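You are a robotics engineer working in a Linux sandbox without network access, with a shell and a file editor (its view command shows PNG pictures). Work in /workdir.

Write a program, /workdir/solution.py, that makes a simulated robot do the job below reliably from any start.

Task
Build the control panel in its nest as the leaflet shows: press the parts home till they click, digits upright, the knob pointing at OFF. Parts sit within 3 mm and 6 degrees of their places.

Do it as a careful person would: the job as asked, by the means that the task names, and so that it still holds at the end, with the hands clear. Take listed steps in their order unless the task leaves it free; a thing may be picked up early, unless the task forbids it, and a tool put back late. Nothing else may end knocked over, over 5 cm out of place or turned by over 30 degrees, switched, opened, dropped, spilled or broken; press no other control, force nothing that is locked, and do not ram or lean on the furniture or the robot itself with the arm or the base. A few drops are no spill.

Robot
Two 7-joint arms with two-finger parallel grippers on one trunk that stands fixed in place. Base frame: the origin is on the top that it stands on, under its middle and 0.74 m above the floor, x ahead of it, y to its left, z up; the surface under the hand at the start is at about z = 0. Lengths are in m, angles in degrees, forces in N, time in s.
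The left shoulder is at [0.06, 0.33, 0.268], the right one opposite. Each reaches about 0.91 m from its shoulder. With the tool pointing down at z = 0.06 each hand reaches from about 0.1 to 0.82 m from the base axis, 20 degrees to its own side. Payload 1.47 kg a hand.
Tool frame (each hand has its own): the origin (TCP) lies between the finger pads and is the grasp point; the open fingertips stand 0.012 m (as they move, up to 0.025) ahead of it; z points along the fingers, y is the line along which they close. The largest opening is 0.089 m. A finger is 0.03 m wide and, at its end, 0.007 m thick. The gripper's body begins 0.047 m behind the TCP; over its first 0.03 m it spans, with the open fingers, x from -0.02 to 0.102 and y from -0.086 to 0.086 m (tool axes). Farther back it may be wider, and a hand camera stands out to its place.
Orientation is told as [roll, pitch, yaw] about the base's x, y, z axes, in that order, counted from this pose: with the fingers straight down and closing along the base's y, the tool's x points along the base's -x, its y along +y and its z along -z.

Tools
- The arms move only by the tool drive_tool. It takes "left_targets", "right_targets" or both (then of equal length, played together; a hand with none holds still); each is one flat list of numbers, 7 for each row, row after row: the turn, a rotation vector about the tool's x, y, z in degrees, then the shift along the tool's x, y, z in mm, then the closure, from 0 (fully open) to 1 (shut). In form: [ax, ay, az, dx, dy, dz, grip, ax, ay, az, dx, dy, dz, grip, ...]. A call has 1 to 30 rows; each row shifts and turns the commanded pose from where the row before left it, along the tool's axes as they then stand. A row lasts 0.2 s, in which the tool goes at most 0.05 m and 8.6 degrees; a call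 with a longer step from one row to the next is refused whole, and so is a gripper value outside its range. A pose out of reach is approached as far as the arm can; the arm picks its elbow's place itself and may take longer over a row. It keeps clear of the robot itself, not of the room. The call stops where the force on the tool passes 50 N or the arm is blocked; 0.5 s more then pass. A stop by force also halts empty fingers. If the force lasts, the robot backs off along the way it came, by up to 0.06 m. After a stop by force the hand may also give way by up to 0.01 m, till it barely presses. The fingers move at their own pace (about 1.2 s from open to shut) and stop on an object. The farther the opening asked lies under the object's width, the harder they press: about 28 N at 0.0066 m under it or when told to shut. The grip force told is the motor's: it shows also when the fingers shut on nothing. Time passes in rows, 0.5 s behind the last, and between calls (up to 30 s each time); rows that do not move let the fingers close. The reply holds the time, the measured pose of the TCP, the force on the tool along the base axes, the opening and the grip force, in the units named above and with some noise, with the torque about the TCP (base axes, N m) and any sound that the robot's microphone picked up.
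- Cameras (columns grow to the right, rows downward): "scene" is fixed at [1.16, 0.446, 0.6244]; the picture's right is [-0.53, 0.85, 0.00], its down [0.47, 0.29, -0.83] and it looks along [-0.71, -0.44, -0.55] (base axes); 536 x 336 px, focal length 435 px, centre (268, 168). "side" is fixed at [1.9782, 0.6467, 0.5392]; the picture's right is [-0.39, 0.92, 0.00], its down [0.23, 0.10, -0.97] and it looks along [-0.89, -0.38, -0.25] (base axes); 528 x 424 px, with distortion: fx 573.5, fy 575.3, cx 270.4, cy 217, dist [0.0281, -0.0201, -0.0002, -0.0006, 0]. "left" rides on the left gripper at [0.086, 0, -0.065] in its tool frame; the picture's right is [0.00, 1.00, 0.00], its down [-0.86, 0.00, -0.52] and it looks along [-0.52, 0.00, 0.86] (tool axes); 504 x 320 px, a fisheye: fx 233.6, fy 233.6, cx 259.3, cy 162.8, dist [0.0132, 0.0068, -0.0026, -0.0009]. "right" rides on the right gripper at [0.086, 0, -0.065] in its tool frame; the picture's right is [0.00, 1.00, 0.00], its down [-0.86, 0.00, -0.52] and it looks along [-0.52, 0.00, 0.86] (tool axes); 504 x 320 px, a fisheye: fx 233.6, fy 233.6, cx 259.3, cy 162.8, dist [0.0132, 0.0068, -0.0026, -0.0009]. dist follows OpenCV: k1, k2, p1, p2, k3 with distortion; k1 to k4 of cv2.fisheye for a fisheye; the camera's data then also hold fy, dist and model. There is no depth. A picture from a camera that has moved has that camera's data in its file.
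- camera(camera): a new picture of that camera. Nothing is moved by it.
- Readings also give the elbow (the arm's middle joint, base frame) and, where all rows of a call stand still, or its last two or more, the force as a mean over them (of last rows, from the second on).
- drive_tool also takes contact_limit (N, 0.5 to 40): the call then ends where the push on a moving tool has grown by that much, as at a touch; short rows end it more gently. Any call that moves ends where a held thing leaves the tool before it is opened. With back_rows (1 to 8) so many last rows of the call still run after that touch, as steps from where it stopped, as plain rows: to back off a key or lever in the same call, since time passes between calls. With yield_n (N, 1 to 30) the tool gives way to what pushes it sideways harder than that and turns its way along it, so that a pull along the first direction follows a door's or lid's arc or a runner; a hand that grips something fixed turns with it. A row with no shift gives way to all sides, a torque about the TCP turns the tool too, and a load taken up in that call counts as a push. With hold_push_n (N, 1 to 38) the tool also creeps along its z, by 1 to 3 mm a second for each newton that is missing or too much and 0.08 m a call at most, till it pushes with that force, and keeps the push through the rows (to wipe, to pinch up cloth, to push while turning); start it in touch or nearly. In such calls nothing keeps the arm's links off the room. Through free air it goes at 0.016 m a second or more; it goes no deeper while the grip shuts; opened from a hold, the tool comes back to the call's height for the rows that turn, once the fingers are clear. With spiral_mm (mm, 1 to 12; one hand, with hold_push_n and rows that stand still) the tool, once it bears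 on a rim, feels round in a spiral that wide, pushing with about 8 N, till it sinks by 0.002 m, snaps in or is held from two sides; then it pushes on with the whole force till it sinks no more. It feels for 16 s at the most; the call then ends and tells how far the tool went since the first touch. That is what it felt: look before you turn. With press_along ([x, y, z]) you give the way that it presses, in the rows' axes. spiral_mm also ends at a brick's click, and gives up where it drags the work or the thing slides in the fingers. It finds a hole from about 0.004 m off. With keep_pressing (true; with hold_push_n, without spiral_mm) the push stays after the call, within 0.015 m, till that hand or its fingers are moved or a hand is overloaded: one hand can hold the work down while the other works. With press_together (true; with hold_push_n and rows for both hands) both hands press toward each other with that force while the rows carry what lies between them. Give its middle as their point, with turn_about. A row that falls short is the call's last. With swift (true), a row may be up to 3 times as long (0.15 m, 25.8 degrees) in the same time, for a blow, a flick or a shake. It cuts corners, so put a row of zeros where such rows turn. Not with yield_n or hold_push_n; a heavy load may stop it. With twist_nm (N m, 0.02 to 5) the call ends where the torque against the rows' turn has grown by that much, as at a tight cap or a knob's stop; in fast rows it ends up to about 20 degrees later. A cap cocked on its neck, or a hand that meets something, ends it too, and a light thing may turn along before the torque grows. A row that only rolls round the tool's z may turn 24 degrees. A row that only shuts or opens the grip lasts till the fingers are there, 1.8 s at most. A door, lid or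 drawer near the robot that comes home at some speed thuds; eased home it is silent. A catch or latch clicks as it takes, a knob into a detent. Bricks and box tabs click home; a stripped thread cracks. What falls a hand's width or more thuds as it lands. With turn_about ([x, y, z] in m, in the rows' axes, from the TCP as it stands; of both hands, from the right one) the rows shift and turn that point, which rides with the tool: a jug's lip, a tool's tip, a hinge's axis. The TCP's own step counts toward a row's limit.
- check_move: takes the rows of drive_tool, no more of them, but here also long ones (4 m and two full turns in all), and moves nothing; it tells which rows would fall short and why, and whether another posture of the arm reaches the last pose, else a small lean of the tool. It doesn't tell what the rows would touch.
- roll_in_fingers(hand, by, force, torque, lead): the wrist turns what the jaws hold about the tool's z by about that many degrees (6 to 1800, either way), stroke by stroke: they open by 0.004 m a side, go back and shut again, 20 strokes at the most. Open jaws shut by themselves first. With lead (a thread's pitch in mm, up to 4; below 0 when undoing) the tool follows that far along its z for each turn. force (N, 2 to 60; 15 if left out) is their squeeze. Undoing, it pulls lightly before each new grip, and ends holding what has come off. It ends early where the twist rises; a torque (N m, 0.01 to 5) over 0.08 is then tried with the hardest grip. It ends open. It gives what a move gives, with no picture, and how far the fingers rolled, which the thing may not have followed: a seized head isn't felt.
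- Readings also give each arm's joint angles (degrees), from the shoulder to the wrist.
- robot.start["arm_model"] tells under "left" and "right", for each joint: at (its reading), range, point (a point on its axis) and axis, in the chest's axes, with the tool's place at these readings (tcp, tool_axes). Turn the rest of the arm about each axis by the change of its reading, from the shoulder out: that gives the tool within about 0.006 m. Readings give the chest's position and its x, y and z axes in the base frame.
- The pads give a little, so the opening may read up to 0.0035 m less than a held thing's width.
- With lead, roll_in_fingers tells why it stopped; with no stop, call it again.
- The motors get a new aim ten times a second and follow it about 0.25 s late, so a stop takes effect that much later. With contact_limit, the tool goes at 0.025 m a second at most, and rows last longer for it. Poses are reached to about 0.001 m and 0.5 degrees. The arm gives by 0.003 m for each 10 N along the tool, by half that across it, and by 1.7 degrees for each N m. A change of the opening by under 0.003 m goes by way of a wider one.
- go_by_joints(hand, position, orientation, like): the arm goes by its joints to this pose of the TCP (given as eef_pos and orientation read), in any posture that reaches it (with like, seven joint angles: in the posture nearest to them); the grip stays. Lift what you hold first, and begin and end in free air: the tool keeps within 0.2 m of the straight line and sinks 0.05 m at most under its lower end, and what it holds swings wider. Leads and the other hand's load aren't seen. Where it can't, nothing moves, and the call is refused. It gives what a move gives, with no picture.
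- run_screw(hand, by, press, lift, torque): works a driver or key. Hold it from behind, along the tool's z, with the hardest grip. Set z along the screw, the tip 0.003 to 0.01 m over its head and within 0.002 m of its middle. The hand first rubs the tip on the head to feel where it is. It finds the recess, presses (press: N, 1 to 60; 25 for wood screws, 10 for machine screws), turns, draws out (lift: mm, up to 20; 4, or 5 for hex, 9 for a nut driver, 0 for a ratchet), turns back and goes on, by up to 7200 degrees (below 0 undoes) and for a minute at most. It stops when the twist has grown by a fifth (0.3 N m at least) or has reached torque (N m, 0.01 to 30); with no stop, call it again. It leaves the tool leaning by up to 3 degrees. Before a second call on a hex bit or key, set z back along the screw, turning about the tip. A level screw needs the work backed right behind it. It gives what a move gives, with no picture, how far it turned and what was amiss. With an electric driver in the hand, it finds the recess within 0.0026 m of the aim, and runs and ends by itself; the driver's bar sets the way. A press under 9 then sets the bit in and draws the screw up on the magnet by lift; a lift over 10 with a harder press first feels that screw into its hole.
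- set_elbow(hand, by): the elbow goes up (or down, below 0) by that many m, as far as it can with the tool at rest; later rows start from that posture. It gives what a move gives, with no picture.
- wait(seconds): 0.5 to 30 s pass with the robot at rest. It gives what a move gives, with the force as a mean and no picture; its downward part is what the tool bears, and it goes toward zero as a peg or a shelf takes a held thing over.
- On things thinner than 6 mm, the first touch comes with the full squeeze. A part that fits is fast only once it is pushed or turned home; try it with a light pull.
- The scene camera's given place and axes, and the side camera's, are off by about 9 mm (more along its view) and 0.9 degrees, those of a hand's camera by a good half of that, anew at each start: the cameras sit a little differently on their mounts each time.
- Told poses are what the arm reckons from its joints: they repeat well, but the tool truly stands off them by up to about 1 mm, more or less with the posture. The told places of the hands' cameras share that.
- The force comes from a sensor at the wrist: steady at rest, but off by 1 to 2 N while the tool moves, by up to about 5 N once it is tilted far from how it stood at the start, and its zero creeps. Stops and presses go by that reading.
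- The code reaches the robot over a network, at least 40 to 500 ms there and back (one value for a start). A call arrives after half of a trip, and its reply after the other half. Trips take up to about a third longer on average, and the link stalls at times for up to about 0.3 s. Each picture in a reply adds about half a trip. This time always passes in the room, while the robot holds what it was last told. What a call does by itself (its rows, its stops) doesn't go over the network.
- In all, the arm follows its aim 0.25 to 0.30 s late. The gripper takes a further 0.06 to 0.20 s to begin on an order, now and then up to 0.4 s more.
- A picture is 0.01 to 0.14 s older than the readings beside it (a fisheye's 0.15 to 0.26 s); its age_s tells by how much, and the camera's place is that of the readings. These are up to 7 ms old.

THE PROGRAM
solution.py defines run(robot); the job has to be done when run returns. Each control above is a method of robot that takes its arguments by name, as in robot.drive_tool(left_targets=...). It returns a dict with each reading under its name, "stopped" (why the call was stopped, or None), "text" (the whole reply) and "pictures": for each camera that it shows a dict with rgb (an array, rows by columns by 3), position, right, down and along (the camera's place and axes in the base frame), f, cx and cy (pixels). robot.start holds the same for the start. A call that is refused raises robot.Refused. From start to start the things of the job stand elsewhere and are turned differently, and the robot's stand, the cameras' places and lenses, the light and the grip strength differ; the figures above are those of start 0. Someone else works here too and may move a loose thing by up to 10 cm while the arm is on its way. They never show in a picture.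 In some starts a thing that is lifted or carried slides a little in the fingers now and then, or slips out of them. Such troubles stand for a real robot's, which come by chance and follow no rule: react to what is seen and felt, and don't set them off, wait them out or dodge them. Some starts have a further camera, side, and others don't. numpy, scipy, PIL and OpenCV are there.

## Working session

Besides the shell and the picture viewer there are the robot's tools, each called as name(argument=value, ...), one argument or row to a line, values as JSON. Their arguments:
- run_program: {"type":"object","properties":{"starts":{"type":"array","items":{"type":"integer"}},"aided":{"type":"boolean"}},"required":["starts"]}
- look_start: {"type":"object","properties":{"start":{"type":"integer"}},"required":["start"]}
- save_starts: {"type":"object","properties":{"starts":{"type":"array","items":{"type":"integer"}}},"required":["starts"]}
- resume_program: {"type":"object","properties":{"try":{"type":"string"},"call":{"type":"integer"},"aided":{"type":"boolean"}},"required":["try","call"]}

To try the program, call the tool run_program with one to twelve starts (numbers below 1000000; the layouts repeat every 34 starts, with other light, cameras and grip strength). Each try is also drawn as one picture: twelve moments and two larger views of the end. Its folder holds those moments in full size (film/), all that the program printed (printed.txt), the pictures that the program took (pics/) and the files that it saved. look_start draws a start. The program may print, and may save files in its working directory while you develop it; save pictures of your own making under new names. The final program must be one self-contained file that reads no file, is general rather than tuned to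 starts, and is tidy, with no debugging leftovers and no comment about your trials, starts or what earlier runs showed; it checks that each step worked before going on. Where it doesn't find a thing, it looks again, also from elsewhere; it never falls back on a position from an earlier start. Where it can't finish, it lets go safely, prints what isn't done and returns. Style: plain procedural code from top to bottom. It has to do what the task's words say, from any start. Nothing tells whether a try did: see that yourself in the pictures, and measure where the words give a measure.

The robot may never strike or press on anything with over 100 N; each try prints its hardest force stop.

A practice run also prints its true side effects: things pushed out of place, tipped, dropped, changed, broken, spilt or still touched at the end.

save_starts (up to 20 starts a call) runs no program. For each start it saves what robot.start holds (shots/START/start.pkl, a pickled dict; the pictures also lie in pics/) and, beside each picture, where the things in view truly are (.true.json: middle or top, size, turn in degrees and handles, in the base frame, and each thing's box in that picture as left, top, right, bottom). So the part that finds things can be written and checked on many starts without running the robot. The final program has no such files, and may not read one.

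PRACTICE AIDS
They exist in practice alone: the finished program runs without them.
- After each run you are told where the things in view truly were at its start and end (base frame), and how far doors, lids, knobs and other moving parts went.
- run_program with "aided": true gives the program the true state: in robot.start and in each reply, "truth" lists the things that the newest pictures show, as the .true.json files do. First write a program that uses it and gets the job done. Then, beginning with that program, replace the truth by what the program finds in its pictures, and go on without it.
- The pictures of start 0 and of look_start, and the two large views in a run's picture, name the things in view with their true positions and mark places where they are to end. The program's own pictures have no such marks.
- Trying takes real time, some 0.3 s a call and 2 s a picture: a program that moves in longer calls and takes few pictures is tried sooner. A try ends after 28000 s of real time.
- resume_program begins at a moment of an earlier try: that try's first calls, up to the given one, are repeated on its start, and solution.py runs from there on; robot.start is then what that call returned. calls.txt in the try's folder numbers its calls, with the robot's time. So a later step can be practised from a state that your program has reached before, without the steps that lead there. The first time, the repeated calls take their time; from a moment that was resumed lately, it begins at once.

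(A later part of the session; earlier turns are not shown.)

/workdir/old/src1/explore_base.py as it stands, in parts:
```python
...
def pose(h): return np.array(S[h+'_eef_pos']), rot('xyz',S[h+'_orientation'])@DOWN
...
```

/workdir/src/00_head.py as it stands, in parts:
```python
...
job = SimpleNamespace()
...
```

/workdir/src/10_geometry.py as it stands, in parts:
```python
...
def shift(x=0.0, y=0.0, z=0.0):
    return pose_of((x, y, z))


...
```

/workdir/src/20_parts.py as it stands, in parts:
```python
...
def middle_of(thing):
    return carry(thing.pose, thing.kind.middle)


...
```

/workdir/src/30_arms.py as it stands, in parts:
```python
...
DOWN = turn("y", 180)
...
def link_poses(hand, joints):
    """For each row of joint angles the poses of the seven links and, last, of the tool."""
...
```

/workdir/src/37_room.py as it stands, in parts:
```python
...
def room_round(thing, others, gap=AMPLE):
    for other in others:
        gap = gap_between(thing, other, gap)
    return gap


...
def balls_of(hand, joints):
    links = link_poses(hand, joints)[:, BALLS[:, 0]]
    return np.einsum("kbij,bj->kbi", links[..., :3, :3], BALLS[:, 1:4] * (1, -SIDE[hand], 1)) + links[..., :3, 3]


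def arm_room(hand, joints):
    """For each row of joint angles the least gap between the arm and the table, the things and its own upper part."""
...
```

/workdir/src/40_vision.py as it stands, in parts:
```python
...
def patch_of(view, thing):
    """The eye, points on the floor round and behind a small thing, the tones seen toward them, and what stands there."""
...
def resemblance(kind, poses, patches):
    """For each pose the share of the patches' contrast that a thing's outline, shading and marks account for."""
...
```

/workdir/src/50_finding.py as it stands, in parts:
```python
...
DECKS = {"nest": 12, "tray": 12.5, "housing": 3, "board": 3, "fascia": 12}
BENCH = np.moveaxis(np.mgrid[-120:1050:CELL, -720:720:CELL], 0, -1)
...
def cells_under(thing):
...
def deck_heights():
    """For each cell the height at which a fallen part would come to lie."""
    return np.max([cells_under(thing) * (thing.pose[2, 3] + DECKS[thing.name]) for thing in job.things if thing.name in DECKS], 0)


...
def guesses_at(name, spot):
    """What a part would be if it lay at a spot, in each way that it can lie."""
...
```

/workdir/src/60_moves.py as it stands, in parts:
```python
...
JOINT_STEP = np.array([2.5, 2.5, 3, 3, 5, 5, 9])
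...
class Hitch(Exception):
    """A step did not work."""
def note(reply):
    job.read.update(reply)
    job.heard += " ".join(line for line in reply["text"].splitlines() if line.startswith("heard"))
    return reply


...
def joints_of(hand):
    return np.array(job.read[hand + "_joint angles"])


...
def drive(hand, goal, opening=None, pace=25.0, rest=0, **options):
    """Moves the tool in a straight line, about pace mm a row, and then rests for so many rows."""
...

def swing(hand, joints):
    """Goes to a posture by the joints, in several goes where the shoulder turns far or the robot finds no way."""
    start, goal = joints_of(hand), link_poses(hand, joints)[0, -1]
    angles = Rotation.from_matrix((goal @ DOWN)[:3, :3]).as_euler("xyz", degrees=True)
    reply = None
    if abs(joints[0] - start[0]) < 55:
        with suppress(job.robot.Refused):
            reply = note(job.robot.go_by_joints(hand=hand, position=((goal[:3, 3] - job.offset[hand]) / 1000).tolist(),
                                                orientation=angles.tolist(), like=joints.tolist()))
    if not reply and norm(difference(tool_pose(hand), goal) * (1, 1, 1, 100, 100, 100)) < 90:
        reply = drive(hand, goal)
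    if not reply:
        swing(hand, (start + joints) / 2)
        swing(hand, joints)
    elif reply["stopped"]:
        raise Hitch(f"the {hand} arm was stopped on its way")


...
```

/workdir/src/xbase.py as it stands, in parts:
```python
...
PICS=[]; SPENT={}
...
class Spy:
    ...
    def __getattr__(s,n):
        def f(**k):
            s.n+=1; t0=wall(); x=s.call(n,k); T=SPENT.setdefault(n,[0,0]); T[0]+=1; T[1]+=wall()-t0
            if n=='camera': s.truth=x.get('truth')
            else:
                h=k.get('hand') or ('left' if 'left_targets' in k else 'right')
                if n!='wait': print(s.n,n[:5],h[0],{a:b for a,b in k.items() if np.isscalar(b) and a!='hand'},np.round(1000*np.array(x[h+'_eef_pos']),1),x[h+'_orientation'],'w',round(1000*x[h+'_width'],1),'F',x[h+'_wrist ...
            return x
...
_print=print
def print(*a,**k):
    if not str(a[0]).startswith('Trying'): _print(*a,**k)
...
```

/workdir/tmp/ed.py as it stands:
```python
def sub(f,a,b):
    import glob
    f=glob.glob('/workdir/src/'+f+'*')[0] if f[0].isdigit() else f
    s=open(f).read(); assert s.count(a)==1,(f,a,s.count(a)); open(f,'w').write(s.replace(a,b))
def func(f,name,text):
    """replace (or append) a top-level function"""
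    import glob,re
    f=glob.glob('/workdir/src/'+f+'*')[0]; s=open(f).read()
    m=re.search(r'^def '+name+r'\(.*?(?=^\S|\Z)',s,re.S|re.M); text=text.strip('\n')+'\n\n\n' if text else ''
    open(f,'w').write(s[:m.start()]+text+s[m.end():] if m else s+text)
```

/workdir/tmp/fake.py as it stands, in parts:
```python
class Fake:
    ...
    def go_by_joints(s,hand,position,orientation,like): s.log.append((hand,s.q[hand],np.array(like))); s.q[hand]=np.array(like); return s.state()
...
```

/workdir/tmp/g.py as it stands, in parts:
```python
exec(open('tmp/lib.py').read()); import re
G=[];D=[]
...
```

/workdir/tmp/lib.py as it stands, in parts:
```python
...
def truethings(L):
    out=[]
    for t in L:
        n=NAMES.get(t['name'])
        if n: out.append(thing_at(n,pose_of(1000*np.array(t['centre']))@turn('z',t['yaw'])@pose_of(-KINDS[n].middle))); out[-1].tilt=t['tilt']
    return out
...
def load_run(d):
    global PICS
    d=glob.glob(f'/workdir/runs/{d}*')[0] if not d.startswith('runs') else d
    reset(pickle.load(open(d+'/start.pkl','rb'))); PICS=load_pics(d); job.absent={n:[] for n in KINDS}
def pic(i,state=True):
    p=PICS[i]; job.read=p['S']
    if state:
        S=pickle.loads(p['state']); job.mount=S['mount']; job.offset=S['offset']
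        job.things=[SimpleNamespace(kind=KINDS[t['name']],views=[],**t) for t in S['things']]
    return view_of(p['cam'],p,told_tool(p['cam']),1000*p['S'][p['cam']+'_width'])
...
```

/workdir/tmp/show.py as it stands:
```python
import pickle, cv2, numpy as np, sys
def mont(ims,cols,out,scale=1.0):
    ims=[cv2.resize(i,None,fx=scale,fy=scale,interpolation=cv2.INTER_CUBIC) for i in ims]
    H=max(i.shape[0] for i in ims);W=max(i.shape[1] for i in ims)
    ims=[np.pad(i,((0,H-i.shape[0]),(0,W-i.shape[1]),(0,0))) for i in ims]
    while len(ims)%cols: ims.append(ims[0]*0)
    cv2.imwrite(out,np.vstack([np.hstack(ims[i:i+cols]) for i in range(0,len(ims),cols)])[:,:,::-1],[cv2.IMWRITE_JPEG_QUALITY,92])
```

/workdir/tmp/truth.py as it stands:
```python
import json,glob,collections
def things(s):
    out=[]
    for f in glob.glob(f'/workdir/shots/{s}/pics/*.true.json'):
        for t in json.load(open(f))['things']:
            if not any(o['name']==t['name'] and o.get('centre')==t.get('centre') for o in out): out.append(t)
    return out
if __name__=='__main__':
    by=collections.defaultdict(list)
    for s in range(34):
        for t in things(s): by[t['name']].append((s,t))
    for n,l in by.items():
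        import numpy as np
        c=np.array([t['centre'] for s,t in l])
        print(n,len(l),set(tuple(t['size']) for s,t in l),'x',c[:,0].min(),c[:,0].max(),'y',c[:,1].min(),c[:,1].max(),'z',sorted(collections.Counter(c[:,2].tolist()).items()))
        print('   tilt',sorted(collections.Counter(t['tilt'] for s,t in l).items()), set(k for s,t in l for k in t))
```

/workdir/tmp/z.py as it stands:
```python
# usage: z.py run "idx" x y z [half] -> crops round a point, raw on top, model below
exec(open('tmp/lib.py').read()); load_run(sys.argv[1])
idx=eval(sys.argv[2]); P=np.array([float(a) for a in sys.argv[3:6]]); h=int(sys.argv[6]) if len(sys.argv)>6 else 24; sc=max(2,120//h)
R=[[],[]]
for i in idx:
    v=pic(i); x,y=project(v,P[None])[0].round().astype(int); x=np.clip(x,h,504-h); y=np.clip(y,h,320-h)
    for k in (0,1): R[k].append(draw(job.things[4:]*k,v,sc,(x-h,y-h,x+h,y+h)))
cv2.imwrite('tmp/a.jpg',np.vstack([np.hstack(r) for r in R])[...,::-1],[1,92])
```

run_program(
  starts=[54],
  aided=true,
)

```text
start 54: the program ran to its end; ended at 169 s after 87 calls; force stops 0; side effects: none; picture: runs/031_start54/film.png
truly, at the start (base frame, m): panel housing middle [0.464, 0.064, 0.015], turned 178.0 degrees; circuit board middle [0.64, -0.252, 0.028], turned -147.0 degrees; light ring middle [0.733, 0.121, 0.013], turned 125.0 degrees; relay middle [0.586, 0.187, 0.009], turned 83.0 degrees; relay middle [0.832, 0.093, 0.009], turned -25.0 degrees; display module middle [0.519, 0.147, 0.01], turned 82.0 degrees; buzzer middle [0.884, -0.121, 0.009], turned -130.0 degrees; fascia middle [0.312, -0.2, 0.016], turned -11.0 degrees; red power button middle [0.356, 0.202, 0.009], turned 59.0 degrees; grey option button middle [0.485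, 0.207, 0.009], turned 146.0 degrees; grey option button middle [0.105, 0.084, 0.009], turned -32.0 degrees; grey option button middle [0.393, 0.197, 0.009], turned 97.0 degrees; grey option button middle [0.426, 0.174, 0.009], turned -170.0 degrees; grey option button middle [0.259, -0.06, 0.009], turned 152.0 degrees; green start button middle [0.269, 0.205, 0.009], turned -166.0 degrees; display window middle [0.141, 0.212, 0.006], turned -3.0 degrees
truly, at the end (base frame, m): panel housing middle [0.464, 0.064, 0.015], turned 178.0 degrees; circuit board middle [0.64, -0.252, 0.028], turned -147.0 degrees; light ring middle [0.733, 0.121, 0.013], turned 125.0 degrees; relay middle [0.586, 0.187, 0.009], turned 83.0 degrees; relay middle [0.832, 0.093, 0.009], turned -25.0 degrees; display module middle [0.519, 0.147, 0.01], turned 82.0 degrees; buzzer middle [0.884, -0.121, 0.009], turned -130.0 degrees; fascia middle [0.312, -0.2, 0.016], turned -11.0 degrees; red power button middle [0.356, 0.202, 0.009], turned 59.0 degrees; grey option button middle [0.485, 0.207, 0.009], turned 146.0 degrees; grey option button middle [0.105, 0.084, 0.009], turned -32.0 degrees; grey option button middle [0.393, 0.197, 0.009], turned 97.0 degrees; grey option button middle [0.426, 0.174, 0.009], turned -170.0 degrees; grey option button middle [0.259, -0.06, 0.009], turned 152.0 degrees; green start button middle [0.269, 0.205, 0.009], turned -166.0 degrees; display window middle [0.141, 0.212, 0.006], turned -3.0 degrees
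10 j6 69 s36 o0 t1.7 | j6 33 s36 o1 t1.7 | j6 -3 s36 o2 t1.7
10 j6 60 s45 o1 t1.8 | j6 15 s45 o1 t1.9 | j6 -30 s45 o0 t1.9
6 j6 78 s27 o0 t1.5 | j6 51 s27 o1 t1.5 | j6 24 s27 o1 t1.5 | j6 -3 s27 o4 t1.6 | j6 -30 s27 o0 t1.5
4 j6 85 s20 o0 t1.4 | j6 65 s20 o0 t1.3 | j6 45 s20 o1 t1.4 | j6 25 s21 o2 t1.4 | j6 5 s20 o1 t1.4 | j6 -15 s20 o4 t1.4
10 j6 55 s50 o1 t2.0 | j6 5 s50 o3 t2.0
10 j6 70 s35 o1 t1.7 | j6 36 s35 o2 t1.8 | j6 1 s34 o3 t1.7
5 j6 84 s21 o1 t1.5 | j6 63 s21 o0 t1.3 | j6 43 s21 o0 t1.4 | j6 22 s21 o1 t1.4 | j6 1 s21 o3 t1.5
10 j6 71 s34 o1 t1.7 | j6 37 s34 o3 t1.8 | j6 4 s34 o3 t1.6 | j6 -30 s34 o0 t1.6
10 j6 78 s27 o1 t1.7 | j6 52 s27 o2 t1.7 | j6 25 s27 o3 t1.5 | j6 -2 s27 o1 t1.5
50 j6 -2 s107 o1 t3.0
50 j6 -30 s135 o0 t3.6
8 j6 101 s23 o0 t1.4 | j6 97 s22 o1 t1.4 | j6 94 s23 o2 t1.5 | j6 90 s22 o2 t1.4 | j6 86 s22 o2 t1.5 | j6 83 s22 o3 t1.4 | j6 79 s22 o1 t1.4
8 j6 78 s32 o2 t1.6 | j6 78 s34 o3 t1.6 | j6 77 s34 o4 t1.7 | j6 77 s34 o3 t1.6
8 j6 77 s32 o6 t1.7 | j6 78 s30 o3 t1.6 | j6 78 s31 o3 t1.6 | j6 79 s30 o1 t1.6
8 j6 90 s61 o4 t2.2 | j6 101 s63 o5 t2.2 | j6 113 s62 o6 t2.1
8 j6 100 s60 o4 t2.2 | j6 90 s59 o4 t2.2 | j6 79 s58 o1 t2.2
8 j6 74 s35 o3 t1.6 | j6 71 s37 o4 t1.7 | j6 67 s37 o6 t1.7
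8 j6 69 s35 o5 t1.7 | j6 74 s33 o3 t1.7 | j6 79 s33 o1 t1.7
8 j6 81 s17 o1 t1.4 | j6 83 s17 o3 t1.3 | j6 86 s17 o5 t1.4
```

```bash
cd /workdir; cat > tmp/e.py <<'E'
from ed import *
func('60','swing','''
def swing(hand, joints):
    """Goes to a posture by the joints, in stages so short that the robot has no cause to choose a way of its own."""
    start = joints_of(hand)
    stride = JOINT_STEP * (6 if arm_room(hand, np.linspace(start, joints, 12)).min() < 30 else 10)
    for stage in np.linspace(start, joints, int((np.abs(joints - start) / stride).max()) + 2)[1:]:
        goal = link_poses(hand, stage)[0, -1]
        angles = Rotation.from_matrix((goal @ DOWN)[:3, :3]).as_euler("xyz", degrees=True)
        try:
            note(job.robot.go_by_joints(hand=hand, position=((goal[:3, 3] - job.offset[hand]) / 1000).tolist(),
                                        orientation=angles.tolist(), like=stage.tolist()))
        except job.robot.Refused:
            drive(hand, goal)
        if job.read["stopped"] or norm(balls_of(hand, joints_of(hand)) - balls_of(hand, stage), axis=-1).max() > 45:
            raise Hitch(f"the {hand} arm did not get where it should")
''')
sub('/workdir/src/xbase.py',"""            if n=='camera': s.truth=x.get('truth')
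""","""            if 'leant' in x['text']: _print('LEANT',s.n,[l for l in x['text'].split('\\n') if 'leant' in l])
            if n=='go_by_joints' and (o:=norm(balls_of(k['hand'],np.array(x[k['hand']+'_joint angles']))-balls_of(k['hand'],np.array(k['like'])),axis=-1).max())>25: _print(s.n,'OFF',round(o),np.round(k['like']),file=s.log)
            if n=='camera': s.truth=x.get('truth')
""")
E
PYTHONPATH=tmp python tmp/e.py; sed -n '/993\/209/,/GREEN/p' runs/029_start44/log.txt | cut -c1-170; python tmp/z.py 029_start44 "[91,92,93,189,190,191,209,210]" 523 -10 19 32
```

```text
993/209  hint 19 [519.2 -1.4 12. ] yaw 138.2 tilt 0.0 1.64 True | true [3.8 -8.6 -2. ] tilt 90/0
1012/215 GREY BUTTON [531.1 -12.4 19. ] yaw -95.5 tilt 90.0 0.28 1.2 2378 | true [0.9 1.5 -0. ] tilt 90/90
1012/215 MOVE grey button left [523.1 -1.6 40. ] yaw 84.5 tilt 180.0 -> [446. 128.7 28. ] yaw 60.0 tilt 180.0
1016/216  hover [0.2 1.1 -0. 0. 0. -0.1] [0.25] | true [0.6 0.4 -0. ] tilt 90/90
1021/216  grip [0.3 -0.3 -0.7 -0.3 0.3 0.3] 0.0
1025/217  in hand [-0.7 -0. -0. 0. 0. 0.8] [0.1] | true [0.8 0.8 -0.1] tilt 90/90
1027/217  laid [0.1 -0. 0.4 -0. 0.4 -0.1] [-0.1, -0.8, 0.4]
1041/221 GREY BUTTON [449.1 115.2 7. ] yaw -117.2 tilt 90.0 0.47 1.56 2436 | true [-0.1 0.7 -0. ] tilt 90/90
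1041/221 MOVE grey button right [421.8 129.2 26.8] yaw -27.2 tilt 120.0 -> [431.1 125.1 30.6] yaw -30.0 tilt 150.0
1047/222  hover [-0.4 -0.4 -0. -0. -0. -0.1] [0.44] | true [0.3 1. -0. ] tilt 90/90
1052/222  grip [-0. 0.5 0.6 0.4 0.3 0. ] -0.5
1058/223  in hand [-0.1 0.5 0.1 0. 0.4 -0. ] [0.51] | true [-0.2 1. 0.1] tilt 0/1
1060/223  laid [0.1 0.2 0.1 0.1 0.1 -0.2] [1.1, -0.5, -0.7]
1069/225 GREY BUTTON [414. 136. -0.] yaw -60.3 tilt 0.0 0.58 1.57 2495 | true [-0. -0. 0.] tilt 0/0
1073/226  hover [0.3 0.7 -0. -0. -0. -0. ] [0.57] | true [-0.4 -0.8 0. ] tilt 0/0
1076/226  grip [-0. 0.2 0.2 -0. 0.1 -0.1] 0.0
1080/227  in hand [0.1 0.1 0. 0. 0.2 -0. ] [0.14] | true [-0.1 1. 0.1] tilt 0/0
1085/227  base [0.2 -0.3 -0.1] touch [0.6 -0.1 0.4] [0.2, 0.9, 5.7] 
1086/227  press False [0.7 0.3 -0.7] [-3.5, 5.2, 13.1] heard: snap 
1090/228  seated [0.6 -0.6 0. ] [0.53] heard: snap | true [0. 1.4 -0.7] tilt 0/0
1096/230 GREEN BUTTON [183.5 259.4 -0. ] yaw -65.8 tilt 0.0 0.88 2.31 2544 | true [0.5 0.6 0. ] tilt 0/0
```

View /workdir/tmp/a.jpg

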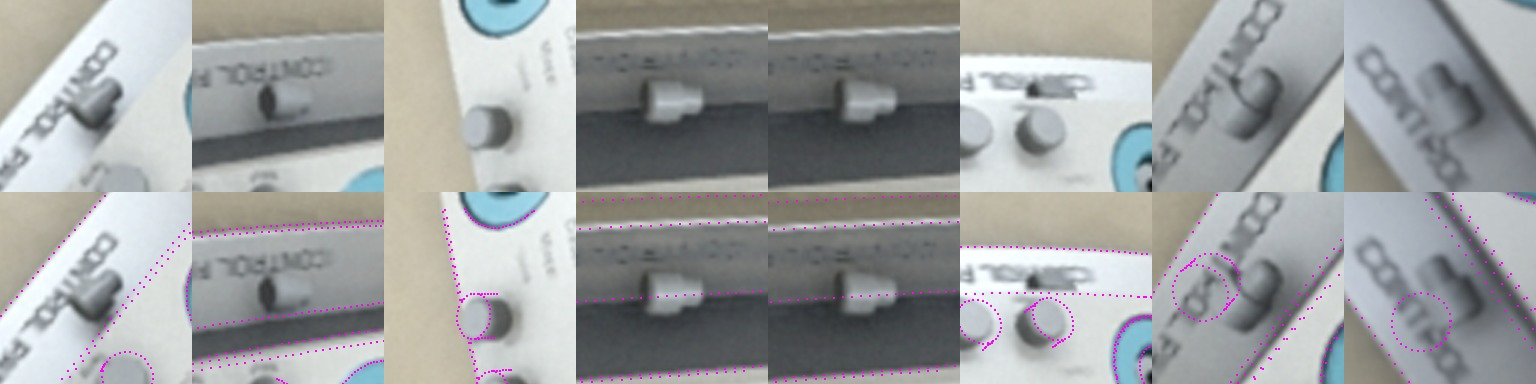

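```bash
cd /workdir && cat > tmp/dk.py <<'E'
exec(open('tmp/lib.py').read())
load_run('029_start44')
def one(idx):
    job.views=[pic(i) for i in idx]; pic(92); F=deck_heights(); free=F>0
    for t in job.things:
        if t.name not in DECKS: free&=~cells_under(t)
    free&=norm(BENCH-(480,-30),axis=-1)<130
    true=min(truethings(PICS[idx[0]]['truth']),key=lambda t:norm(middle_of(t)-(523,-10,19))); out=[]; t0=time.time()
    for c in np.argwhere(free[::4,::4])*4:
        c=tuple(c); g=max(guesses_at('grey button',shift(*BENCH[c],F[c])),key=lambda g:g.merit)
        r=resemblance(g.kind,g.pose[None],[patch_of(v,g) for v in g.views])[0]
        out.append((g.merit,g.score,g.merit-g.score-r,r,norm(middle_of(g)-middle_of(true)),room_round(g,job.things),*middle_of(g)))
    out=np.array(out); out=out[out[:,5]>-2.5]
    return f"{idx} {middle_of(true)} {len(out)} {time.time()-t0:.0f}s\n{out[np.argsort(-out[:,0])[:6]]}\ntrue\n{out[out[:,4]<6]}"
from multiprocessing import Pool
print(*Pool(2).map(one,[range(91,99),range(189,197)]),sep='\n')
E
python tmp/dk.py
```

```text
range(91, 99) [523. -10.  19.] 168 172s
[[  1.18   0.48   0.39   0.31   2.    -0.23 522.16 -11.82  19.  ]
 [  1.09   0.51   0.22   0.36  78.78   0.22 587.29 -35.19  56.92]
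 [  0.99   0.55   0.35   0.09  78.47   0.01 445.55   2.64  19.  ]
 [  0.99   0.55   0.34   0.1   75.43   0.01 448.61   2.45  19.  ]
 [  0.98   0.44   0.38   0.16 111.83  -0.08 430.26 -59.67  56.92]
 [  0.97   0.53   0.33   0.11  75.13   0.01 448.91   2.49  19.  ]]
true
[[  1.18   0.48   0.39   0.31   2.    -0.23 522.16 -11.82  19.  ]
 [  0.89   0.43   0.34   0.13   5.64   0.   521.6   -4.92  21.  ]
 [  0.93   0.45   0.34   0.14   5.41   0.   521.27  -5.28  21.  ]]
range(189, 197) [523. -10.  19.] 167 165s
[[   1.33    0.69    0.5     0.14  181.18    0.01  365.89 -100.23   19.  ]
 [   1.3     0.74    0.5     0.06  185.99    0.01  360.3  -100.13   19.  ]
 [   1.29    0.64    0.46    0.18  174.95    0.01  373.11 -100.23   19.  ]
 [   1.29    0.68    0.5     0.1   153.93    0.01  398.14 -100.03   19.  ]
 [   1.25    0.54    0.33    0.38    9.11    0.    520.11   -1.59   21.  ]
 [   1.24    0.55    0.34    0.35    9.56    0.    518.48   -1.82   21.  ]]
true
[[  1.15   0.5    0.3    0.35   2.61   0.01 523.26  -7.41  19.  ]
 [  1.18   0.5    0.31   0.37   2.26   0.01 523.27  -7.76  19.  ]]
```

```bash
cd /workdir; ls; cat tmp/mk.sh; wc -l src/*.py
```

```text
old
pics
runs
shots
solution.py
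src
start0
tmp
#!/bin/bash
cat src/[0-9]*.py src/xbase.py $1 > solution.py
python -c "import solution"
   20 src/00_head.py
  139 src/10_geometry.py
   99 src/20_parts.py
   73 src/30_arms.py
   19 src/35_gripper.py
   70 src/37_room.py
  227 src/40_vision.py
  166 src/50_finding.py
  164 src/60_moves.py
  178 src/70_survey.py
  162 src/75_grips.py
  219 src/80_handling.py
   54 src/xbase.py
 1590 total
```

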